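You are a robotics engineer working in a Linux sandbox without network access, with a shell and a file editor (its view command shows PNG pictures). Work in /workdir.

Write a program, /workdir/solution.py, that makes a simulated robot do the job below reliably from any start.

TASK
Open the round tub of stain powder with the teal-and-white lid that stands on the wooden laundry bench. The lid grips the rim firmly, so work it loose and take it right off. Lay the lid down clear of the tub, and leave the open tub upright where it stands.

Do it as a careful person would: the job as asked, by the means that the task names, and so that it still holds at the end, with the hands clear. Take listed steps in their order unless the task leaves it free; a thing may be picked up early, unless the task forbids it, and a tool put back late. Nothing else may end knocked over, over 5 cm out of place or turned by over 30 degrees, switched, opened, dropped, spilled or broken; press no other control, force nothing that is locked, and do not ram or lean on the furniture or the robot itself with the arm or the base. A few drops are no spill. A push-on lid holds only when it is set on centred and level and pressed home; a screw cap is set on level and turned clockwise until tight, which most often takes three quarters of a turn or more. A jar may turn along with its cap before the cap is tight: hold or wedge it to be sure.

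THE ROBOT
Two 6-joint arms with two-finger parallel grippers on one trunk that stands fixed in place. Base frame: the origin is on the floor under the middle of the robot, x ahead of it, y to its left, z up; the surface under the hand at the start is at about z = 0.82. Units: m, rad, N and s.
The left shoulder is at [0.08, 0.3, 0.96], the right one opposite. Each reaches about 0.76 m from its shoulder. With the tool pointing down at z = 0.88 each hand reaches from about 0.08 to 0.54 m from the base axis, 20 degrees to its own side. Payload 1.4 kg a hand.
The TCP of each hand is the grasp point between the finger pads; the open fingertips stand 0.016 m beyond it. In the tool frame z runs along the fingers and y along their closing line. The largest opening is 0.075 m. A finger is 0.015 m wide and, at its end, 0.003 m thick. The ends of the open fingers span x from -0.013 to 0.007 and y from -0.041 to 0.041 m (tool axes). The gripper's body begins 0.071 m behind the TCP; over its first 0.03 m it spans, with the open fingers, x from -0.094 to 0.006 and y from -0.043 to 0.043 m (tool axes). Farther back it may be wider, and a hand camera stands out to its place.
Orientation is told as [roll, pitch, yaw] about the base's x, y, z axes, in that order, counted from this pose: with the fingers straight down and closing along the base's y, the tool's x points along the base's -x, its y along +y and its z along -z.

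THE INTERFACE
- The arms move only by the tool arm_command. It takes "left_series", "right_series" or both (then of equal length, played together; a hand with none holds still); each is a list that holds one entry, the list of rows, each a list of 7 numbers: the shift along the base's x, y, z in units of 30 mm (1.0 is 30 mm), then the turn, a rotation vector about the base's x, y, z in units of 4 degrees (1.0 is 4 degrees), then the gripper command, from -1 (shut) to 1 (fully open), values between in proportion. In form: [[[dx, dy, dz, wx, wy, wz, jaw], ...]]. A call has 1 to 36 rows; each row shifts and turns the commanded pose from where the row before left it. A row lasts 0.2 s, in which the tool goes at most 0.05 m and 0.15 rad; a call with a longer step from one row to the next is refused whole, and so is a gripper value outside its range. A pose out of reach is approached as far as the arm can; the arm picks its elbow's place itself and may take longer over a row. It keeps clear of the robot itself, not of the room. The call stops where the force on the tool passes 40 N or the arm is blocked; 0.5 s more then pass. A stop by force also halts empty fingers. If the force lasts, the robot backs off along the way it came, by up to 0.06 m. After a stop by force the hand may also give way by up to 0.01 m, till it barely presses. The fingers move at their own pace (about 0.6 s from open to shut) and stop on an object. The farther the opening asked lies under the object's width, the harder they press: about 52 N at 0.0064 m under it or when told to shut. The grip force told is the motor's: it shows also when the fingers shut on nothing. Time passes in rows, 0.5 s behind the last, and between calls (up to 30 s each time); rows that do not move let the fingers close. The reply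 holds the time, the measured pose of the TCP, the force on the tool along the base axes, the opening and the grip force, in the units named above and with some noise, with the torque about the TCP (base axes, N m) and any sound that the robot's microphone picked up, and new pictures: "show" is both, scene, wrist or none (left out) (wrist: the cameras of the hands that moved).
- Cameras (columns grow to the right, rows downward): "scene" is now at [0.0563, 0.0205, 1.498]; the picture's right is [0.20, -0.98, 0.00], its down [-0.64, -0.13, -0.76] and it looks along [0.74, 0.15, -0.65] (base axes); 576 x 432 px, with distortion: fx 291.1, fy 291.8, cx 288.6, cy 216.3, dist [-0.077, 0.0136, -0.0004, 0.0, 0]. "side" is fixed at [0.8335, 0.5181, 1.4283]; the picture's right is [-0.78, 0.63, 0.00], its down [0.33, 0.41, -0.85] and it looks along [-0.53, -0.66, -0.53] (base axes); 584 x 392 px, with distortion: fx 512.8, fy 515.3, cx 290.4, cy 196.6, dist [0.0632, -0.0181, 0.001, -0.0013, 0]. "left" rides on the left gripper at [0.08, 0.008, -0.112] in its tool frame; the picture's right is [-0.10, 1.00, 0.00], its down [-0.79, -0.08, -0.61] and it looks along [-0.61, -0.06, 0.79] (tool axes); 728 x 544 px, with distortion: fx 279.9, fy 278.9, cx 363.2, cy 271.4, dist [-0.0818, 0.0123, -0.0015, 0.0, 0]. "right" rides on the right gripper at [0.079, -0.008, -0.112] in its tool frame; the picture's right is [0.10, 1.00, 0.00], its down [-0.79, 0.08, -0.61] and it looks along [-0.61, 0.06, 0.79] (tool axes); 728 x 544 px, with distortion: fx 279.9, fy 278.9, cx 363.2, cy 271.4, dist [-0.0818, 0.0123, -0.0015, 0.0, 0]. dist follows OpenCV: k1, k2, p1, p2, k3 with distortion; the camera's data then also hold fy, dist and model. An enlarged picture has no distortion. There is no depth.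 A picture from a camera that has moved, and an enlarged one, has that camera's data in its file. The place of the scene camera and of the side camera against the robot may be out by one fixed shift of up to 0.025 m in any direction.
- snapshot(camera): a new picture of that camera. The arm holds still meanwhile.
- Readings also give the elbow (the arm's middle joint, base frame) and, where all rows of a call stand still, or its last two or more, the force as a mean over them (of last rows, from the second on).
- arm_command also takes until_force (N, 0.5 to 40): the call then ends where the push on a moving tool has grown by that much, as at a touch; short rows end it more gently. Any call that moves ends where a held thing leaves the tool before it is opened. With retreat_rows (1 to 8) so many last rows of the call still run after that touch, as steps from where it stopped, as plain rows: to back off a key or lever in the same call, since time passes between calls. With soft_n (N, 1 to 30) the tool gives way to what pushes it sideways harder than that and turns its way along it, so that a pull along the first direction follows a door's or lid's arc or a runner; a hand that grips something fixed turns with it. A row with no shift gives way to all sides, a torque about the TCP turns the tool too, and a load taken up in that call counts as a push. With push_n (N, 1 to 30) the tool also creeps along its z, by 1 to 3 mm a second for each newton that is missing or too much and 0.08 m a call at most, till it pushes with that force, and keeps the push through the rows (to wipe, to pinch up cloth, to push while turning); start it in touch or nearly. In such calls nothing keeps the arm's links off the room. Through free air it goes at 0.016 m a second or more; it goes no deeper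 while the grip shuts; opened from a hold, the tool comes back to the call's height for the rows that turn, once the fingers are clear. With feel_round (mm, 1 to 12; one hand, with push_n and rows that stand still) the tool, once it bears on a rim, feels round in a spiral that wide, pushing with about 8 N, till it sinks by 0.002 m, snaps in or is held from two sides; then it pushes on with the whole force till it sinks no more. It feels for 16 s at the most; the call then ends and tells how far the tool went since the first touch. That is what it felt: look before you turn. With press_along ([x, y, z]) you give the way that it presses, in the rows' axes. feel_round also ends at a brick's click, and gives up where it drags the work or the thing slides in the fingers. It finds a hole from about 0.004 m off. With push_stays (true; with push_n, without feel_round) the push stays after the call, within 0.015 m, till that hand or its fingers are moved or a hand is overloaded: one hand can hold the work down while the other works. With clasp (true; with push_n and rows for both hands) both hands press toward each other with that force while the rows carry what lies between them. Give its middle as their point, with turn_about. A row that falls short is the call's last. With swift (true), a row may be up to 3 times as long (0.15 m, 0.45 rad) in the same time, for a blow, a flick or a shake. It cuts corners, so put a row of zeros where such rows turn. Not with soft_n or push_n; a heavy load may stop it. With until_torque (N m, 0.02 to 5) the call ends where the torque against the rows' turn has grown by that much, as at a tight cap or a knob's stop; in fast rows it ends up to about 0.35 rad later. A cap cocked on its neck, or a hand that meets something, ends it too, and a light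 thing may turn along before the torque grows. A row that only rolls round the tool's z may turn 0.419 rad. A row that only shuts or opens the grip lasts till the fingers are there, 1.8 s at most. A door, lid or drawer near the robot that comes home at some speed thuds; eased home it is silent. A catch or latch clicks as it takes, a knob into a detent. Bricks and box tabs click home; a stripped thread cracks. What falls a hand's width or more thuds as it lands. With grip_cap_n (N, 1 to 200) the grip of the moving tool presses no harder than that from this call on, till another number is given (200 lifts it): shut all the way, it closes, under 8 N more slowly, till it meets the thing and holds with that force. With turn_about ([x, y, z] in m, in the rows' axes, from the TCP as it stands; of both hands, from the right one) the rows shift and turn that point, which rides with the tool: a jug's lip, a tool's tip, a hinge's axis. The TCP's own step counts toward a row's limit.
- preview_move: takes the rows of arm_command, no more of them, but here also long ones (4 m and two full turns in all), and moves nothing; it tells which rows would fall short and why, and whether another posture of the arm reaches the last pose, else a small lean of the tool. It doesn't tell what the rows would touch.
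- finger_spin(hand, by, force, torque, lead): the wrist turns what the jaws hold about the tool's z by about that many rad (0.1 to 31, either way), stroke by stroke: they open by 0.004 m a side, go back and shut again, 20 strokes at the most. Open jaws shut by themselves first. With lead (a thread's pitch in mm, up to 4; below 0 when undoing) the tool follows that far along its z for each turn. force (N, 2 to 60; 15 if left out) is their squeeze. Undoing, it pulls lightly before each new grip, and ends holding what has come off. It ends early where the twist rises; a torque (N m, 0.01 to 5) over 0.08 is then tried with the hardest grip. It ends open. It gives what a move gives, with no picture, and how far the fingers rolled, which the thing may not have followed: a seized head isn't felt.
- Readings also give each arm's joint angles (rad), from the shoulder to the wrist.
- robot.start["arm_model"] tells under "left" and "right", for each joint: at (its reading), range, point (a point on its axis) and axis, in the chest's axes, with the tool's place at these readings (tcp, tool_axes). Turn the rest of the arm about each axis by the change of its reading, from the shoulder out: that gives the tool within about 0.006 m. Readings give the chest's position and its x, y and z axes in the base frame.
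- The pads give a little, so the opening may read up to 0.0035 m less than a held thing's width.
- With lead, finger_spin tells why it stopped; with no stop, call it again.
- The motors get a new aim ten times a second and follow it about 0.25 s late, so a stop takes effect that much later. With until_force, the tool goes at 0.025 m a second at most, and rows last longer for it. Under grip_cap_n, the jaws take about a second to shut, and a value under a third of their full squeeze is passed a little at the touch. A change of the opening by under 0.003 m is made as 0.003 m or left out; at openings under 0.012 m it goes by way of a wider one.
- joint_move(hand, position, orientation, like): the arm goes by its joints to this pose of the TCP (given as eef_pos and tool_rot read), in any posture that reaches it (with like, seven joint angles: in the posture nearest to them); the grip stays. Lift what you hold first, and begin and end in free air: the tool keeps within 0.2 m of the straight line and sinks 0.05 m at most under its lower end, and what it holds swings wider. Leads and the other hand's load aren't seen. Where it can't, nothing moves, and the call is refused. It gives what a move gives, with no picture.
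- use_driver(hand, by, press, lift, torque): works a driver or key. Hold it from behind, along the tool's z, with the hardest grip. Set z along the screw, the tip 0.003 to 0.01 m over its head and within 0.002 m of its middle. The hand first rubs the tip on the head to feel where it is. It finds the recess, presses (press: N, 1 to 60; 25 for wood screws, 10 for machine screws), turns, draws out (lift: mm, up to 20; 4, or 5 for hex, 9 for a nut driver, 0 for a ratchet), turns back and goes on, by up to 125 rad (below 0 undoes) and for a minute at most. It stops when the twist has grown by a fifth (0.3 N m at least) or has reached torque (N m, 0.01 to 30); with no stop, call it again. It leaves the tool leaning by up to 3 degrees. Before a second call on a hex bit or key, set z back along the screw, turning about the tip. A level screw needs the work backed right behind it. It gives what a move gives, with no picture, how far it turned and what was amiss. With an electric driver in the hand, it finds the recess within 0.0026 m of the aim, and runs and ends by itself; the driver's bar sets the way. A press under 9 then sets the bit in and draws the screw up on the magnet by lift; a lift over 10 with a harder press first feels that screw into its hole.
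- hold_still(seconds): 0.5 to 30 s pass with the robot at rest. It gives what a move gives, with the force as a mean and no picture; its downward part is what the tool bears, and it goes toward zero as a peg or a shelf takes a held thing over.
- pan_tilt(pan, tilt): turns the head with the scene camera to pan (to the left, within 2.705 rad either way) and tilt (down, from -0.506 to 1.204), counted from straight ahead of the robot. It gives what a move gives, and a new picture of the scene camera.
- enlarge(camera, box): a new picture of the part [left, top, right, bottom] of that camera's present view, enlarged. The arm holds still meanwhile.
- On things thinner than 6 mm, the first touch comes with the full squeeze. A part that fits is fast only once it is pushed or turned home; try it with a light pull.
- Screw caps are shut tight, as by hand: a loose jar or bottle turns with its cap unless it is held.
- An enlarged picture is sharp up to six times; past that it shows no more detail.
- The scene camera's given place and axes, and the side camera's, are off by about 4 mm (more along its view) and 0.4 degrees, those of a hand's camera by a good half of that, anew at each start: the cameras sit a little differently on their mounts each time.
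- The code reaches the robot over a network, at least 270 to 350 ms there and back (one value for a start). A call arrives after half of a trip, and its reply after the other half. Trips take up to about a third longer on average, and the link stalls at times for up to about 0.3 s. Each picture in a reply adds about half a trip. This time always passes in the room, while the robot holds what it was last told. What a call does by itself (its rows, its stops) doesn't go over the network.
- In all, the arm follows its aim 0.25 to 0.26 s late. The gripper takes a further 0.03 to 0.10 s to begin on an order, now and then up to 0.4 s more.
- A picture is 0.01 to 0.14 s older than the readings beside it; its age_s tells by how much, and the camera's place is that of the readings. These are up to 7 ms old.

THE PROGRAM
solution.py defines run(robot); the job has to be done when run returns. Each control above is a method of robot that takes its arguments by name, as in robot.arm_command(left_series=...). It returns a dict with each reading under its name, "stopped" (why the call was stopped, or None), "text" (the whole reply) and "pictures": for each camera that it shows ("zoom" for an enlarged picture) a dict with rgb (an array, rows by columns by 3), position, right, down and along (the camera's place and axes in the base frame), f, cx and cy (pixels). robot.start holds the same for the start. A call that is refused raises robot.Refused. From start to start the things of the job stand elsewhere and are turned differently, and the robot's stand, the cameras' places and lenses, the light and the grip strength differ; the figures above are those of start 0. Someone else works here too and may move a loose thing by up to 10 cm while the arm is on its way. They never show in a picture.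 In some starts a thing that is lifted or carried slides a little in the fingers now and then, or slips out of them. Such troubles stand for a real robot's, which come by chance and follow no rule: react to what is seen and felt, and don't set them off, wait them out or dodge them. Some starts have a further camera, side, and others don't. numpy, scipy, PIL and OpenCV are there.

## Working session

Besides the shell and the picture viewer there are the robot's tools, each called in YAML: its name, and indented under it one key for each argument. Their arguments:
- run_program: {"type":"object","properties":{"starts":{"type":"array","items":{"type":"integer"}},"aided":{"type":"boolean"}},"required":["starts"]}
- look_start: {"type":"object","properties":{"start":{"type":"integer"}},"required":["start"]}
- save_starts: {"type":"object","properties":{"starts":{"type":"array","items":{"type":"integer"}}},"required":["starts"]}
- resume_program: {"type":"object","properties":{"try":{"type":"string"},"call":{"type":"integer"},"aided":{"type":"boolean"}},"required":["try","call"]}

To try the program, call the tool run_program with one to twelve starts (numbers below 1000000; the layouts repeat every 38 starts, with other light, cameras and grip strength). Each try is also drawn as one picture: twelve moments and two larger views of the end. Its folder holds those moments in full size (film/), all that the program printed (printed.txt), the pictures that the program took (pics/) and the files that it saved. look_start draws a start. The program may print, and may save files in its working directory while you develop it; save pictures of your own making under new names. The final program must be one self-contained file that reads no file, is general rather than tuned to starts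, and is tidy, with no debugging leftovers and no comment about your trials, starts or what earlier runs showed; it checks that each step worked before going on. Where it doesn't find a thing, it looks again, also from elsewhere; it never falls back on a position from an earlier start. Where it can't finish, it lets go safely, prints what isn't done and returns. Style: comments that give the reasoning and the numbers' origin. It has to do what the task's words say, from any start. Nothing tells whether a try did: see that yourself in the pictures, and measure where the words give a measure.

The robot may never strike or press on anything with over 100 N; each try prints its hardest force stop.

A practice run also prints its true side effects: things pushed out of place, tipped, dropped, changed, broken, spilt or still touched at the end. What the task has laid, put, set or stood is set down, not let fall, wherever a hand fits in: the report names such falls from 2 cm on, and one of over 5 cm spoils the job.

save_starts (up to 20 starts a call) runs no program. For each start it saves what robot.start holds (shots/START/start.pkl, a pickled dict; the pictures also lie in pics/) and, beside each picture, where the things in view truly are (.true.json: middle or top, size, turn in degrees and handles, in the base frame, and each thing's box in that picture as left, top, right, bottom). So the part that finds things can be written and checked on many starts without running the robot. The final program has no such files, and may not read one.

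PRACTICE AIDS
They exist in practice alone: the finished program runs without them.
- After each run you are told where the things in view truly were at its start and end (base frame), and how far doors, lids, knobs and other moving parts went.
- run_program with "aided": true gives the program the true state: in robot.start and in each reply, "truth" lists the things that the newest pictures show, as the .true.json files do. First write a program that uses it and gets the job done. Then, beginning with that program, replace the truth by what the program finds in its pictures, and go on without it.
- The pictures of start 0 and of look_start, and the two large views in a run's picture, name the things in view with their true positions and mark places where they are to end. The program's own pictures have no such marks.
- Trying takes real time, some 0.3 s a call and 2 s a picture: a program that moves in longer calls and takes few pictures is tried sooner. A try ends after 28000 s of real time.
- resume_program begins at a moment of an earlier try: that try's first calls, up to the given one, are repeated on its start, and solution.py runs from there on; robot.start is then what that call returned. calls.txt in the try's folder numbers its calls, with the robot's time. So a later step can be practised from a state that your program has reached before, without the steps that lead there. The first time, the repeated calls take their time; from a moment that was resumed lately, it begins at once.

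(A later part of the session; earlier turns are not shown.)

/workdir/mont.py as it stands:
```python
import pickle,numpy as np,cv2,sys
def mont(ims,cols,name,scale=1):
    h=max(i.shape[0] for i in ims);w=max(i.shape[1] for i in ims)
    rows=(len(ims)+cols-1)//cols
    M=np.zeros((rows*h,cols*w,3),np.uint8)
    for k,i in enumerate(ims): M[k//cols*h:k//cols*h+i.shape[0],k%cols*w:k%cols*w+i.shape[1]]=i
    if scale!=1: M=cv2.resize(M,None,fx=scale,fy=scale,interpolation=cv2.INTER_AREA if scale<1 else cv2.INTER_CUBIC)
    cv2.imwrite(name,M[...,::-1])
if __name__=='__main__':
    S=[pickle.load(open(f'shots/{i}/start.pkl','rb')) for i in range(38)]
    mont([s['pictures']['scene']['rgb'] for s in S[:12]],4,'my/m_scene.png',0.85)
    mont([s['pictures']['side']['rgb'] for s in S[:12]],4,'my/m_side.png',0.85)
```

```bash
cd /workdir && cat src/c1_scene.py src/c2_fit.py dbg.py
```

```text
# ---- Seeing ------------------------------------------------------------------------------------
CELL = 0.002          # the grid of the plan, which covers all that the arms reach
PLAN = np.stack(np.meshgrid(np.arange(0.15, 0.95, CELL), np.arange(-0.6, 0.6, CELL),
                            indexing="ij"), -1)
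RANDOM = np.random.default_rng(0)


def project(pic, points):
    """Pixels of these points; those behind the camera or far outside its view go off picture."""
    rel = np.asarray(points, float) - pic["position"]
    depth = np.maximum(rel @ pic["along"], 1e-6)
    x, y = rel @ pic["right"] / depth, rel @ pic["down"] / depth
    r2 = np.minimum(x * x + y * y, 4.0)
    k1, k2, p1, p2, k3 = pic["dist"]
    gain = 1 + k1 * r2 + k2 * r2 ** 2 + k3 * r2 ** 3
    u = x * gain + 2 * p1 * x * y + p2 * (r2 + 2 * x * x)
    v = y * gain + 2 * p2 * x * y + p1 * (r2 + 2 * y * y)
    pixels = np.stack([pic["cx"] + pic["f"] * u, pic["cy"] + pic["fy"] * v], -1)
    return np.where(r2[..., None] < 4.0, pixels, -1000.0)


def sample(image, pixels, outside=0.0):
    """The image's values at these pixels, interpolated."""
    flat = pixels.reshape(-1, 2).astype(np.float32)
    padded = np.pad(flat, ((0, -len(flat) % 1024), (0, 0))).reshape(-1, 1024, 2)
    values = cv2.remap(image.astype(np.float32), padded, None, cv2.INTER_LINEAR,
                       borderMode=cv2.BORDER_CONSTANT, borderValue=outside)
    depth = image.shape[2:]
    return values.reshape((-1,) + depth)[:len(flat)].reshape(pixels.shape[:-1] + depth)


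def tealness(rgb):
    """About 0.2 on the lid and the label, in light or shade; near or below 0 on grey and wood."""
    rgb = np.asarray(rgb, np.float32)
    return (rgb[..., 1:].min(-1) - rgb[..., 0]) / (rgb.sum(-1) + 25)


def plan_view(pic, z):
    """The picture laid onto the level plane at this height."""
    return sample(pic["rgb"], project(pic, np.dstack([PLAN, np.full(PLAN.shape[:2], z)])))


def ring_mean(image, inner, outer):
    """At each cell of a plan view, the mean over a ring about it."""
    steps = np.arange(-int(outer / CELL), int(outer / CELL) + 1) * CELL
    radius = np.hypot(*np.meshgrid(steps, steps))
    kernel = ((radius >= inner) & (radius <= outer)).astype(np.float32)
    return cv2.filter2D(image.astype(np.float32), -1, kernel / kernel.sum())


def find_lid(pic):
    """The middle of the lid's top, or None: a teal ring round an 80 mm white disc. Its size
    tells whether it is on the tub or on the bench. It scores over 0.8, all else under 0.4."""
    finds = []
    for z in (LID_TOP_Z, BENCH_Z + LID_H):
        view = plan_view(pic, z)
        teal = np.clip((tealness(view) - 0.08) / 0.07, 0, 1)
        pale = (1 - teal) * (view.min(-1) > np.maximum(0.6 * view.max(-1), 40))
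        score = ring_mean(teal, 0.043, 0.053) * ring_mean(pale, 0, 0.038)
        finds.append((score.max(), *PLAN.reshape(-1, 2)[score.argmax()], z))
    score, *middle = max(finds)
    return np.array(middle) if score > 0.5 else None


def bare_bench(pic, top):
    """Which cells of the plan show bare wood: the tint found round the tub, in light or shade."""
    shades = np.log(cv2.blur(plan_view(pic, BENCH_Z), (3, 3)) + 5)
    tint = shades[..., ::2] - shades[..., 1:2]
    apart = np.linalg.norm(PLAN - top[:2], axis=-1)
    wood = np.median(tint[(apart > 0.08) & (apart < 0.12)], axis=0)
    return np.linalg.norm(tint - wood, axis=-1) < 0.45 * np.linalg.norm(wood)


def around(pic, top, axis):
    """Axes with z along this axis and x toward the camera, and the camera's place in them."""
    toward = pic["position"] - top
    axes = axes_from(axis, np.cross(axis, toward))
    return axes, toward @ axes


def circle(radius, depth, angles):
    """Points at these angles on a circle about z, so far under the origin."""
    angles, radius, depth = np.broadcast_arrays(angles, radius, depth)
    return np.stack([radius * np.cos(angles), radius * np.sin(angles), -depth], -1)


def search_tub(pic, top, axis, reach, with_lid):
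    """Guesses (top, axis) for the tub within `reach` of `top`: random poses are rated by the
    colours that they predict, and the best are scattered ever less widely. Every round gives
    some, as the last ones may all have taken the tub's shadow for its foot."""
    axes, camera = around(pic, top, axis)
    ends = np.array([-1, 1]) * np.arccos(LID_R / camera[0])
    front = np.linspace(-0.75, 0.75, 9) * ends[1]
    lid, band, strip = LID_H / 2, (LID_H + LABEL_TOP) / 2, LABEL_TOP + 0.003
    blurred = cv2.GaussianBlur(pic["rgb"], (0, 0), 1.0)
    teal = np.clip((tealness(blurred) - 0.03) / 0.1, 0, 1)
    # The label's foot mirrors the bench and is dull green; shadow on wood is as dark, but red.
    red, green = blurred[..., 0].astype(np.float32), blurred[..., 1]
    dark = np.clip((90 - red) / 40, 0, 1) * np.clip((green / (red + 5) - 0.72) / 0.15, 0, 1)
    clues = [(teal, circle(LID_R, lid, front), 1.0 if with_lid else -1.0),
             (teal, circle(WALL_R_TOP, strip, front), 1.0),
             (teal, circle(WALL_R_TOP, band, front), -1.0),
             (teal, circle(LID_R + 0.003, lid, ends), -1.0),
             (teal, circle(WALL_R_TOP + 0.003, strip, ends), -1.0),
             (dark, circle(WALL_R_FOOT, LABEL_FOOT - 0.004, front), 0.7),
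             (dark, circle(WALL_R_FOOT + 0.004, TUB_H + 0.004, front), -0.7)]
    spread = np.array([reach, reach, 0.03, 0.12, 0.12])
    poses, guesses = RANDOM.uniform(-1, 1, (20000, 5)) * spread, [np.zeros(5)]
    for share in (0.2, 0.14, 0.1, 0.07, 0.05, 0.03, 0):
        shift, tilt = poses[:, None, :3], poses[:, None, 3:] @ np.eye(3)[:2]
        score = sum(weight * sample(image, project(
            pic, top + (points + shift + np.cross(tilt, points)) @ axes.T)).mean(1)
            for image, points, weight in clues)
        best = poses[np.argsort(-score)[:150]]
        poses = np.tile(best, (20, 1)) + RANDOM.normal(size=(3000, 5)) * spread * share
        poses[:150] = best
        guesses.extend(best[RANDOM.integers(0, 40, 3)])
    return [(top + axes @ pose[:3], turn(axes[:, :2] @ pose[3:]) @ axis) for pose in guesses]


def ring_edges(camera, radius, depth, light_side):
    """Edge model of a ring's near half: points, tangents and the way to the lighter side."""
    angles = np.linspace(-0.85, 0.85, 25) * np.arccos(radius / camera[0])
    return (circle(radius, depth, angles), circle(1, 0, angles + np.pi / 2),
            np.tile(light_side * UP, (25, 1)))


def tub_edges(camera):
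    """The label's upper and lower edge, the wall's outline and the lid's lower edge."""
    depths = np.tile(np.linspace(LABEL_TOP + 0.003, LABEL_FOOT - 0.003, 18), 2)
    angles = np.repeat([-1, 1], 18) * np.arccos(wall_radius(-camera[2]) / camera[0])
    return [ring_edges(camera, wall_radius(LABEL_TOP), LABEL_TOP, 1),
            ring_edges(camera, wall_radius(LABEL_FOOT), LABEL_FOOT, -1),
            (circle(wall_radius(depths), depths, angles), np.tile(UP, (36, 1)), np.zeros((36, 3))),
            # From below, the lid's dark underside reaches in to the wall.
            ring_edges(camera, LID_R if -camera[2] < LID_H else LIP_R, LID_H, -1)]


def find_edges(pic, shades, points, tangents, lighter, span):
    """For each model point: its pixel, the edge's normal, the way along that to the strongest
    step within `span` pixels, and whether there is one. Teal has next to no red, so steps of
    known sign are sought in red; outlines, whose background is unknown, in all colours."""
    pixels = project(pic, points)
    normals = unit((project(pic, points + 1e-3 * tangents) - pixels)[:, ::-1] * [1, -1] + 1e-9)
    sign = np.sign(((project(pic, points + 1e-3 * lighter) - pixels) * normals).sum(1))
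    ways = np.arange(-span - 1.5, span + 1.6, 0.5)
    lines = pixels[:, None] + ways[:, None] * normals[:, None]
    profile = sample(shades, lines)
    rise = profile[:, 4:] - profile[:, :-4]
    strength = np.where(sign[:, None] != 0, rise[..., 0] * sign[:, None],
                        np.linalg.norm(rise, axis=-1))
    rows, peak = np.arange(len(points)), strength[:, 1:-1].argmax(1) + 1
    before, at, after = (strength[rows, peak + i] for i in (-1, 0, 1))
    offsets = ways[peak + 2] + 0.25 * (after - before) / np.maximum(2 * at - before - after, 1e-6)
    inside = ((lines > 1) & (lines < np.array(shades.shape[1::-1]) - 2)).all((1, 2))
    return pixels, normals, offsets, inside & (at > 0.06) & (at >= before) & (at >= after)


def fit_tub(pic, shades, top, axis, spans):
    """Shift and tilt the tub until its edges lie on the picture's. Also returns, for each edge,
    the share of its points that agree. The lid's edge is only rated: it may be askew or gone."""
    prior, moved = np.repeat([1 / 0.02, 1 / 0.06], [3, 2]), np.zeros(5)   # the guess: m, rad
    for span in spans:
        axes, camera = around(pic, top, axis)
        edges = tub_edges(camera)
        kind = np.repeat(range(4), [len(edge[0]) for edge in edges])
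        arms, tangents, lighter = (np.concatenate(part) @ axes.T for part in zip(*edges))
        pixels, normals, offsets, found = find_edges(
            pic, shades, top + arms, tangents, lighter, span)
        motions = [*np.eye(3), np.cross(axes[:, 0], arms), np.cross(axes[:, 1], arms)]
        slopes = np.stack([((project(pic, top + arms + 1e-4 * motion) - pixels) * normals).sum(1)
                           for motion in motions], 1) / 1e-4
        step, used = np.zeros(5), found & (kind < 3)
        for scale in (span, span / 2, span / 4, span / 4):          # Cauchy weights
            weight = used / np.sqrt(1 + ((offsets - slopes @ step) / scale) ** 2) / 1.5
            step = np.linalg.lstsq(np.vstack([slopes * weight[:, None], np.diag(prior)]),
                                   np.r_[offsets * weight, -prior * moved], rcond=None)[0]
        moved += step
        top, axis = top + step[:3], turn(axes[:, :2] @ step[3:]) @ axis
    # Outlines are blurred and a loose lid sits higher: more leeway (pixels) than for the print.
    agrees = found & (np.abs(offsets) < np.array([1.2, 1.2, 2.2, 3.0])[kind])
    return top, axis, [agrees[kind == i].mean() for i in range(4)]


def find_tub(pic, top, axis, reach, with_lid):
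    """The tub (middle of the seated lid's top, axis) within `reach` of this guess in a hand's
    picture, or None."""
    if np.linalg.norm(np.cross(pic["position"] - top, axis)) < 2 * LID_R:
        return None
    shades = cv2.GaussianBlur(np.log(pic["rgb"].astype(np.float32) + 15), (0, 0), 0.8)
    # Wide spans (pixels) pull in a poor guess; narrow ones keep a good one off nearby print.
    fits = [fit_tub(pic, shades, *guess, spans)
            for guess in search_tub(pic, top, axis, reach, with_lid)
            for spans in ((8, 6, 4, 3), (4, 3, 3))]
    # Fingers hide a third of the label's top; a white outline may vanish on a pale wall.
    sound = [fit for fit in fits if np.all(np.greater(fit[2][:3], (0.5, 0.7, 0.25)))]
    if not sound:
        return None
    best = max(sound, key=lambda fit: sum(fit[2][:3]) + with_lid * fit[2][3])
    return fit_tub(pic, shades, *best[:2], (3, 3))[:2]


def note(job, tag, hands=()):
    r = job.rig.reply
    o = ' '.join(f"{t['name'][-3:]} {t['centre']} y{t['yaw']:.0f} t{t['tilt']}" for t in r.get('truth') or [] if t['name'] in ('lid', 'stain powder tub'))
    if o == getattr(job, 'o', ''): o = ''
    elif o: job.o = o
    s = []
    for h in hands:
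        p, R = job.rig.pose(h); cp, cR = job.rig.kin[h].pose(job.rig.aim[h])
        s.append(f"{h[0]} e{np.linalg.norm(p-cp)*1e3:.0f} ez{(p-cp)[2]*1e3:.0f} dq{np.abs(job.rig.aim[h]-job.rig.joints(h)).max():.2f} gap{r[h+'_finger_gap']}")
    print(f"{tag} t{r['t']:.0f}", *s, o, job.rig.heard if job.rig.heard != getattr(job, 'h', '') else ''); job.h = job.rig.heard


def log(rig):
    import json, inspect
    with open('log.jsonl', 'a') as f:
        f.write(json.dumps(dict(t=rig.reply['t'], by=[x.function for x in inspect.stack(0)[2:5]], **{h: [rig.aim[h].tolist(), rig.joints(h).tolist()] for h in HANDS})) + '\n')
```

```bash
cd /workdir && ls runs | tail -12 && cat runs/028_start44/printed.txt && cat t7.py tl2.py pin.py mv2.py crop.py && ls runs/028_start44
```

```text
024_start3
025_start11
026_start0
026_start28
026_start3
027_start0
027_start28
027_start3
028_start28
028_start41
028_start44
028_start47
start t0 tub [0.61, -0.122, 0.883] y72 t0 lid [0.61, -0.122, 0.944] y72 t0 
high t8  
standoff t11  
[ 0.604 -0.114  0.949] right push 70 dip -6 skew 32 (array([ 0.  , -0.18,  0.  ]), 40, 30)
35mm t22  
touch t35 tub [0.611, -0.122, 0.883] y72 t0 lid [0.611, -0.122, 0.944] y72 t0 
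N16 t39 tub [0.61, -0.12, 0.883] y70 t0 lid [0.61, -0.12, 0.944] y70 t0 
   depth 26.5 lean 5.5
opened0.016 tilt0 loose True t47 tub [0.611, -0.119, 0.883] y70 t0 lid [0.61, -0.119, 0.946] y70 t1 heard: pop
back t56 tub [0.611, -0.12, 0.883] y68 t0 lid [0.611, -0.12, 0.945] y68 t0 
touch t75 tub [0.618, -0.114, 0.883] y66 t0 lid [0.618, -0.115, 0.945] y72 t0 
in t79 tub [0.619, -0.111, 0.883] y67 t0 lid [0.619, -0.111, 0.945] y72 t0 
   depth 10.7 lean -10.5
Hitch: the finger is not under the lid's lip
high t92  
standoff t94  
[ 0.614 -0.104  0.949] right push 70 dip -6 skew 32 (array([ 0.  , -0.18,  0.  ]), 40, 30)
35mm t103  
touch t122 tub [0.629, -0.107, 0.883] y67 t0 lid [0.633, -0.109, 0.948] y74 t5 
in t126 tub [0.631, -0.104, 0.883] y68 t0 lid [0.633, -0.106, 0.948] y72 t4 
   depth 7.0 lean -9.7
Hitch: the finger is not under the lid's lip
high t138 tub [0.631, -0.104, 0.883] y68 t0 lid [0.634, -0.106, 0.948] y71 t5 
standoff t141  
[ 0.63  -0.098  0.949] right push 70 dip -6 skew 40 (array([ 0.  , -0.18,  0.  ]), 40, 30)
35mm t152  
touch t170 tub [0.64, -0.091, 0.883] y65 t0 lid [0.645, -0.098, 0.948] y72 t6 
in t174 tub [0.642, -0.089, 0.883] y66 t0 lid [0.648, -0.1, 0.948] y75 t7 
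   depth 25.3 lean -11.0
raised t177 r e6 ez-5 dq0.02 gap0.0156 tub [0.644, -0.084, 0.883] y66 t0 lid [0.652, -0.095, 0.951] y75 t1 
slid t180 r e7 ez6 dq0.01 gap0.0156 tub [0.645, -0.083, 0.883] y67 t0 lid [0.65, -0.094, 0.958] y74 t8 
pinch t185 r e9 ez9 dq0.02 gap0.0075 tub [0.646, -0.085, 0.883] y67 t0 lid [0.652, -0.094, 0.964] y73 t15 
lift t188 r e10 ez-10 dq0.02 gap0.0075 tub [0.646, -0.085, 0.883] y67 t0 lid [0.651, -0.094, 0.978] y73 t17 
   apart 0.04777392046025698
over t193 r e8 ez-8 dq0.02 gap0.0075 tub [0.646, -0.085, 0.883] y67 t0 lid [0.648, -0.264, 0.988] y44 t37 
-0 -0 -0 -0 3 9 edge t206 r e19 ez18 dq0.03 gap0.0075 tub [0.646, -0.085, 0.883] y67 t0 lid [0.643, -0.269, 0.856] y42 t35 
open t210 r e1 ez0 dq0.01 gap0.0337 tub [0.646, -0.085, 0.883] y67 t0 lid [0.64, -0.272, 0.85] y42 t28 
-1 -1 0 0 1 3 11 down t220 r e21 ez20 dq0.03 gap0.0333 tub [0.646, -0.085, 0.883] y67 t0 lid [0.642, -0.273, 0.835] y45 t11 
out t224 r e11 ez5 dq0.03 gap0.0333 tub [0.646, -0.085, 0.883] y67 t0 lid [0.639, -0.273, 0.825] y42 t0 
end t231  
[ 0.63  -0.266  0.83 ]
Done: the tub is open and its lid lies on the bench.
from tl2 import *
def show(run,n,t0,t1,hands=HANDS):
    K=kins(n%38);L=logs(run)
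    for h in hands:
        print(run,h)
        for l in L:
            if not t0<=l['t']<=t1: continue
            a,q=map(np.array,l[h]); p,R=K[h].pose(q); pa,Ra=K[h].pose(a)
            print(f"{l['t']:.0f} {'/'.join(l['by'][:3]):18s}",q.round(2),((a-q)*1e3).round(0).astype(int),(p*1e3).round(0).astype(int),((p-pa)*1e3).round(0).astype(int))
show('028_start44',44,52,80)
show('028_start41',41,52,72,['right'])
show('028_start47',47,52,72,['left'])
import json,sys,glob,cv2,pickle,numpy as np
import solution as S
from solution import *
from mont import mont
def load(f):
    d=json.load(open(f[:-4]+'.json')); d={k:(np.array(v) if isinstance(v,list) else v) for k,v in d.items()}
    d['rgb']=cv2.imread(f)[...,::-1].copy(); return d
def fit(pic,top,axis,reach,with_lid=True):
    shades = cv2.GaussianBlur(np.log(pic["rgb"].astype(np.float32) + 15), (0, 0), 0.8)
    fits = [fit_tub(pic, shades, *g, sp) for g in search_tub(pic, top, axis, reach, with_lid) for sp in ((8,6,4,3),(4,3,3))]
    top, axis, _ = max(fits, key=lambda fit: (np.all(np.greater(fit[2][:3], (0.5, 0.7, 0.25))),sum(fit[2][:3])+with_lid*fit[2][3]))
    top,axis,sh=fit_tub(pic, shades, top, axis,(3,3))
    axes,camera=around(pic,top,axis)
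    arms,tan,li=(np.concatenate(p)@axes.T for p in zip(*tub_edges(camera)))
    px,n,off,found=find_edges(pic,shades,top+arms,tan,li,3)
    im=cv2.resize(pic['rgb'],None,fx=2,fy=2)
    for p,o,f,l in zip(px,off,found,li):
        ok=f and abs(o)<(1.2 if l.any() else 2.2)
        cv2.circle(im,(int(p[0]*2+1),int(p[1]*2+1)),2,(0,255,0) if ok else (255,0,0),-1)
    lo=np.maximum(px.min(0)*2-60,0).astype(int); hi=(px.max(0)*2+60).astype(int)
    return top,axis,sh,im[lo[1]:hi[1],lo[0]:hi[0]]
def logs(run): return [json.loads(l) for l in open(f'runs/{run}/log.jsonl')]
def kins(n):
    st=pickle.load(open(f'shots/{n}/start.pkl','rb')); return {h:Kinematics(st,h) for h in HANDS}
import glob,cv2,sys,numpy as np
from mont import mont
ims=[]
for run in sorted(glob.glob(f'runs/{sys.argv[1]}_start*'))[:4] if len(sys.argv)<3 else [f'runs/{sys.argv[1]}_start{n}' for n in sys.argv[2:]]:
    t=open(run+'/printed.txt').read(); h='right' if '] right push' in t else 'left'; o='left' if h=='right' else 'right'
    fs=sorted(glob.glob(f'{run}/pics/*_{h}.png'))[-10:]
    fo=sorted(glob.glob(f'{run}/pics/*_{o}.png'))[-1]
    for f in [fo]+fs[1:4]+[fs[5]]:
        im=cv2.resize(cv2.imread(f)[90:300,255:475,::-1] if f!=fo else cv2.imread(f)[100:330,240:490,::-1],(330,330),interpolation=cv2.INTER_CUBIC); cv2.putText(im,f[9:-4].replace('/pics',''),(5,16),0,0.55,(255,255,0),1); ims.append(im)
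mont(ims,5,'my/v.png',1)
import sys,cv2,glob
from mont import mont
cols=int(sys.argv[1]); sc=float(sys.argv[2]); ims=[]
for a in sys.argv[3:]:
    for f in sorted(glob.glob(a)):
        im=cv2.imread(f)[...,::-1].copy(); cv2.putText(im,f.replace('runs/','').replace('/pics','')[:-4],(5,22),0,0.8,(255,255,0),2); ims.append(im)
mont(ims,cols,'my/v.png',sc)
import sys,cv2,glob
from mont import mont
cols=int(sys.argv[1]); sc=float(sys.argv[2]); x0,y0,x1,y1=map(int,sys.argv[3].split(',')); ims=[]
for a in sys.argv[4:]:
    for f in sorted(glob.glob(a)):
        im=cv2.resize(cv2.imread(f)[y0:y1,x0:x1,::-1],None,fx=sc,fy=sc,interpolation=cv2.INTER_CUBIC); cv2.putText(im,f.replace('runs/','').replace('/pics','')[:-4],(5,16),0,0.55,(255,255,0),1); ims.append(im)
mont(ims,cols,'my/v.png',1)
calls.txt
film.png
log.jsonl
printed.txt
solution.py
```

```bash
cd /workdir && for s in 28 41 47; do echo == $s; cat runs/028_start$s/printed.txt; done
```

```text
== 28
start t0 tub [0.456, -0.005, 0.883] y105 t0 lid [0.456, -0.005, 0.944] y105 t0 
high t8  
standoff t11  
[0.464 0.002 0.949] left push 85 dip 0 skew 16 (array([0.012, 0.18 , 0.   ]), 40, 30)
35mm t22  
touch t32 tub [0.456, -0.006, 0.883] y105 t0 lid [0.456, -0.006, 0.944] y105 t0 
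N16 t36 tub [0.456, -0.006, 0.883] y106 t0 lid [0.456, -0.006, 0.944] y106 t0 
   depth 24.3 lean -0.1
   depth 24.2 lean 4.9
opened0.004 tilt6 loose True t42 tub [0.457, -0.013, 0.887] y106 t6 lid [0.457, -0.021, 0.949] y106 t6 heard: pop
back t50 tub [0.457, -0.01, 0.883] y106 t0 lid [0.457, -0.011, 0.945] y106 t0 
touch t64 tub [0.457, -0.011, 0.883] y106 t0 lid [0.457, -0.011, 0.945] y107 t0 
in t67 tub [0.457, -0.011, 0.883] y106 t0 lid [0.457, -0.011, 0.946] y106 t0 
   depth 22.0 lean -11.2
raised t70 l e6 ez-6 dq0.01 gap0.0192 tub [0.458, -0.013, 0.883] y106 t0 lid [0.458, -0.012, 0.949] y107 t6 
slid t72 l e4 ez0 dq0.01 gap0.0192 tub [0.458, -0.013, 0.883] y106 t0 lid [0.458, -0.013, 0.954] y107 t11 
pinch t78 l e1 ez1 dq0.01 gap0.0084 tub [0.458, -0.013, 0.883] y106 t0 lid [0.458, -0.014, 0.956] y107 t14 
lift t81 l e9 ez-9 dq0.02 gap0.0084 tub [0.458, -0.013, 0.883] y107 t0 lid [0.458, -0.015, 0.98] y107 t14 
   apart 0.04595200162654879
over t86 l e3 ez-1 dq0.01 gap0.0084 tub [0.458, -0.013, 0.883] y107 t0 lid [0.459, 0.167, 0.992] y153 t32 
-1 0 0 2 7 edge t98 l e11 ez10 dq0.03 gap0.0084 tub [0.458, -0.013, 0.883] y107 t0 lid [0.469, 0.168, 0.852] y153 t30 
open t102 l e1 ez1 dq0.00 gap0.0344 tub [0.458, -0.013, 0.883] y107 t0 lid [0.466, 0.171, 0.847] y153 t24 
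0 1 0 -0 5 12 down t111 l e15 ez15 dq0.04 gap0.034 tub [0.458, -0.013, 0.883] y107 t0 lid [0.47, 0.168, 0.831] y149 t7 
out t114 l e3 ez-0 dq0.01 gap0.0344 tub [0.458, -0.013, 0.883] y107 t0 lid [0.469, 0.168, 0.825] y150 t0 
end t121  
[0.474 0.178 0.83 ]
Done: the tub is open and its lid lies on the bench.
== 41
start t0 tub [0.556, -0.006, 0.883] y-131 t0 lid [0.556, -0.006, 0.944] y-131 t0 
high t8  
standoff t12  
[ 0.578 -0.01   0.949] right push 80 dip -6 skew 24 (array([ 0.  , -0.18,  0.  ]), 40, 30)
35mm t22  
touch t33  
N16 t37  
   depth 23.4 lean 5.9
opened0.016 tilt0 loose True t45 tub [0.556, -0.006, 0.883] y-131 t0 lid [0.556, -0.006, 0.946] y-131 t1 heard: pop
back t54 tub [0.555, -0.007, 0.883] y-131 t0 lid [0.555, -0.007, 0.945] y-131 t0 
touch t68 tub [0.555, -0.007, 0.883] y-131 t0 lid [0.555, -0.008, 0.945] y-130 t0 
in t71 tub [0.555, -0.008, 0.883] y-131 t0 lid [0.555, -0.008, 0.945] y-129 t0 
   depth 13.3 lean -10.1
raised t75 r e3 ez-1 dq0.01 gap0.0367 tub [0.555, -0.007, 0.883] y-131 t0 lid [0.555, -0.007, 0.951] y-130 t9 
slid t77 r e5 ez1 dq0.01 gap0.0367 tub [0.555, -0.007, 0.883] y-131 t0 lid [0.555, -0.006, 0.953] y-130 t10 
pinch t83 r e2 ez0 dq0.00 gap0.0087 tub [0.555, -0.007, 0.883] y-131 t0 lid [0.555, -0.004, 0.959] y-131 t18 
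lift t86 r e14 ez-13 dq0.02 gap0.0087 tub [0.555, -0.007, 0.883] y-131 t0 lid [0.556, -0.004, 0.98] y-131 t18 
   apart 0.0498275470457971
over t92 r e6 ez-5 dq0.02 gap0.0087 tub [0.555, -0.007, 0.883] y-131 t0 lid [0.549, -0.175, 0.981] y-174 t36 
1 1 2 6 10 edge t104 r e13 ez12 dq0.02 gap0.0087 tub [0.555, -0.007, 0.883] y-131 t0 lid [0.56, -0.177, 0.851] y-173 t30 
open t108 r e1 ez-0 dq0.00 gap0.0336 tub [0.555, -0.007, 0.883] y-131 t0 lid [0.558, -0.179, 0.846] y-172 t23 
-1 -0 0 0 3 11 down t117 r e14 ez12 dq0.02 gap0.0333 tub [0.555, -0.007, 0.883] y-131 t0 lid [0.563, -0.177, 0.829] y-168 t5 
out t121 r e6 ez-3 dq0.02 gap0.0336 tub [0.555, -0.007, 0.883] y-131 t0 lid [0.562, -0.177, 0.825] y-168 t0 
end t127  
[ 0.58  -0.186  0.83 ]
Done: the tub is open and its lid lies on the bench.
== 47
start t0 tub [0.462, -0.053, 0.883] y-31 t0 lid [0.462, -0.053, 0.944] y-31 t0 
high t8  
standoff t11  
[ 0.474 -0.05   0.949] left push 90 dip -4 skew 16 (array([0.006, 0.18 , 0.   ]), 40, 30)
35mm t21  
touch t32 tub [0.462, -0.056, 0.883] y-32 t0 lid [0.462, -0.056, 0.944] y-32 t0 
N16 t35 tub [0.462, -0.057, 0.883] y-32 t0 lid [0.462, -0.057, 0.944] y-32 t0 
   depth 30.1 lean 2.7
   depth 30.0 lean 9.0
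opened0.012 tilt3 loose True t45 tub [0.459, -0.062, 0.889] y-34 t10 lid [0.457, -0.072, 0.951] y-33 t10 heard: pop
back t53 tub [0.459, -0.058, 0.883] y-35 t0 lid [0.459, -0.058, 0.945] y-34 t0 
touch t69 tub [0.462, -0.067, 0.883] y-38 t0 lid [0.462, -0.066, 0.945] y-33 t0 
in t72 tub [0.462, -0.068, 0.883] y-38 t0 lid [0.463, -0.067, 0.946] y-33 t0 
   depth 16.7 lean -14.3
raised t76 l e2 ez-0 dq0.02 gap0.0301 tub [0.464, -0.068, 0.883] y-39 t0 lid [0.464, -0.07, 0.953] y-34 t10 
slid t78 l e5 ez4 dq0.02 gap0.0301 tub [0.464, -0.068, 0.883] y-39 t0 lid [0.462, -0.071, 0.956] y-32 t14 
pinch t84 l e1 ez-1 dq0.01 gap0.0086 tub [0.464, -0.067, 0.883] y-39 t0 lid [0.463, -0.073, 0.962] y-31 t18 
lift t86 l e10 ez-10 dq0.02 gap0.0086 tub [0.464, -0.067, 0.883] y-39 t0 lid [0.463, -0.073, 0.986] y-31 t18 
   apart 0.05364216276603096
over t92 l e4 ez-2 dq0.02 gap0.0086 tub [0.464, -0.067, 0.883] y-39 t0 lid [0.464, 0.097, 0.998] y21 t31 
-1 -1 -1 -1 2 6 edge t105 l e11 ez10 dq0.02 gap0.0086 tub [0.464, -0.067, 0.883] y-39 t0 lid [0.473, 0.102, 0.851] y21 t29 
open t109 l e1 ez0 dq0.00 gap0.0336 tub [0.464, -0.067, 0.883] y-39 t0 lid [0.471, 0.103, 0.845] y20 t22 
-1 -1 -1 -0 4 11 down t118 l e16 ez15 dq0.03 gap0.0333 tub [0.464, -0.067, 0.883] y-39 t0 lid [0.474, 0.103, 0.83] y16 t6 
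out t122 l e5 ez1 dq0.02 gap0.0336 tub [0.464, -0.067, 0.883] y-39 t0 lid [0.473, 0.103, 0.825] y16 t0 
end t128  
[0.484 0.108 0.83 ]
Done: the tub is open and its lid lies on the bench.
```

```bash
cd /workdir && python3 t7.py
```

```text
028_start44 left
52 press/pry/work     [ 0.41  1.08  0.92  0.07  0.66 -0.28] [ 41   1   6 -12 -71   8] [601 -68 909] [26 26 -3]
54 press/pry/work     [ 0.4   1.09  0.91  0.07  0.66 -0.28] [  2  -8   9 -19 -20  -2] [604 -67 910] [ 2  3 -5]
56 go/go/pry          [ 0.37  1.01  1.06  0.02  0.61 -0.31] [ -6 -22  18  -9  -9 -10] [595 -43 907] [ 0 -3 -9]
61 go/go/lift         [ 0.38  1.21  0.36  0.8   0.7  -0.55] [-5 -7 30 -6  4 -9] [599 -33 948] [ 0 -4  6]
63 go/go/seat         [ 0.4   1.26  0.28  0.78  0.73 -0.5 ] [  2  25 -44   6   7   2] [601 -49 942] [-3  2  1]
64 go/go/seat         [ 0.4   1.26  0.28  0.78  0.73 -0.5 ] [  1  49 -78   8   7   0] [601 -50 943] [-5  2  3]
65 go/go/seat         [ 0.41  1.22  0.36  0.72  0.74 -0.49] [  -2  113 -192   70    0   -6] [603 -52 945] [-5  1  8]
66 go/go/seat         [ 0.4   1.25  0.36  0.7   0.74 -0.49] [  -4  152 -309  155   -5  -11] [606 -53 932] [ 0 -2  0]
68 go/go/seat         [ 0.4   1.26  0.43  0.73  0.73 -0.5 ] [  -5  181 -398  207   -4  -10] [591 -46 895] [-2 -2 -8]
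69 go/go/seat         [ 0.4   1.3   0.35  0.82  0.73 -0.5 ] [  -6  163 -319  170   -2   -9] [584 -44 886] [ 1 -5  5]
75 seat/lift/work     [ 0.41  1.29  0.36  0.75  0.74 -0.47] [   0  154 -329  167    1    4] [592 -52 898] [ 1  0 -4]
77 press/lift/work    [ 0.42  1.29  0.33  0.73  0.76 -0.45] [ 37   0 -92  19 -72   0] [596 -59 912] [ 17  28 -36]
79 relax/lift/work    [ 0.42  1.26  0.41  0.7   0.76 -0.45] [  6  28 -73  38  -5   2] [598 -54 906] [ 2  4 -5]
028_start44 right
52 press/pry/work     [-0.08  1.26  1.24 -1.29  0.29  1.99] [ 35   6  -6 -14  28   9] [ 610 -172  925] [  1 -18  -2]
54 press/pry/work     [-0.08  1.27  1.23 -1.3   0.29  1.99] [  6   0   1 -13  12   4] [ 610 -173  924] [-1 -3 -2]
56 go/go/pry          [-0.11  1.27  1.26 -1.41  0.27  2.05] [ -5  12   7 -13 -10   5] [ 601 -190  925] [3 2 8]
61 go/go/lift         [-0.11  0.98  1.1   0.21  0.28  0.95] [-2 -6 -2  6  6 -6] [ 606 -192  966] [-1  1 -3]
63 go/go/seat         [-0.08  0.98  1.09  0.14  0.31  1.02] [ 3  7 -8 -6  6  2] [ 612 -174  970] [-2 -1  1]
64 go/go/seat         [-0.08  0.98  1.07  0.15  0.32  1.02] [  4   8   3 -16   8   3] [ 615 -173  973] [-1 -2  5]
65 go/go/seat         [-0.08  0.98  1.08  0.12  0.33  1.03] [ 4  8 10 -3  1 -1] [ 617 -173  971] [ 1 -2  7]
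66 go/go/seat         [-0.08  0.98  1.09  0.14  0.33  1.02] [ 5  9  4 -3 -6  1] [ 615 -173  967] [ 2 -3  5]
68 go/go/seat         [-0.08  0.99  1.08  0.14  0.32  1.03] [ 5  2  9 -6 -5 -3] [ 615 -172  967] [ 2 -3  3]
69 go/go/seat         [-0.08  0.99  1.08  0.15  0.32  1.02] [  5  -5  16 -16  -5  -1] [ 615 -173  967] [ 3 -3  1]
75 seat/lift/work     [-0.05  1.01  0.98  0.34  0.37  0.92] [13  9 13 -9 14 -4] [ 616 -161  966] [ 1 -7 10]
77 press/lift/work    [-0.04  1.01  0.97  0.33  0.38  0.92] [ 29  10   0 -12   5  -1] [ 616 -156  966] [  3 -16   5]
79 relax/lift/work    [-0.05  1.02  0.96  0.35  0.38  0.92] [  2  -3  15 -11   0   2] [ 618 -158  968] [ 1 -1  2]
028_start41 right
52 press/pry/work     [ 0.13  1.18  1.42 -1.44  0.33  1.93] [ 5 -6 -1 -1 10  1] [548 -62 929] [-1 -3 -4]
54 go/go/pry          [ 0.09  1.19  1.45 -1.53  0.29  2.  ] [-2  6 11 -2 -1 -1] [545 -84 928] [2 1 6]
60 go/go/lift         [ 0.09  0.8   1.47 -0.13  0.3   1.02] [  2 -19 -10  11   8  -5] [542 -88 965] [ -2  -1 -10]
61 go/go/seat         [ 0.12  0.81  1.44 -0.17  0.34  1.07] [ 7  0 -9 -8  6  6] [546 -69 973] [-1 -4 -3]
63 go/go/seat         [ 0.13  0.81  1.43 -0.18  0.35  1.08] [  7  -1  -6 -13   7   7] [547 -65 976] [-1 -4 -3]
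68 seat/lift/work     [ 0.15  0.82  1.37 -0.07  0.39  1.  ] [13 12 -6 -3 15  1] [551 -56 975] [ 0 -7  5]
69 press/lift/work    [ 0.15  0.82  1.36 -0.06  0.38  1.  ] [ 32   9   4 -20   9   6] [551 -55 976] [  6 -16   5]
71 relax/lift/work    [ 0.15  0.82  1.36 -0.05  0.39  0.99] [ 4  1 -1 -5 -1  6] [552 -57 975] [ 1 -2  0]
028_start47 left
53 go/go/pry          [ 0.25  0.88  1.75 -0.92  0.25  1.39] [ -1 -19  10  -4   1  -2] [470  19 928] [ 1 -1 -6]
58 go/go/lift         [ 0.24  0.7   1.61 -0.04  0.29  0.91] [  0 -22   6 -10  14   1] [469  25 963] [-1  0 -7]
60 go/go/seat         [ 0.28  0.7   1.61 -0.13  0.33  0.98] [  5  -7   0 -15  14   6] [469   6 967] [-1  3 -3]
61 go/go/seat         [ 0.28  0.7   1.6  -0.14  0.35  0.99] [  7 -13   5 -20  12   9] [472   4 968] [ 0  3 -5]
62 go/go/seat         [ 0.29  0.7   1.6  -0.13  0.34  0.98] [  8 -20  12 -29  12  15] [471   3 968] [ 1  4 -7]
64 go/go/seat         [ 0.29  0.7   1.6  -0.14  0.35  0.98] [  8 -22  19 -30  11  22] [472   3 971] [ 3  3 -6]
69 seat/lift/work     [0.32 0.71 1.5  0.04 0.43 0.95] [ 26   9  -5 -30   8   8] [476 -13 973] [ 4 12  1]
71 press/lift/work    [0.32 0.72 1.48 0.06 0.41 0.94] [ 42  14  -5 -36   7   2] [476 -14 973] [ 9 19  3]
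```

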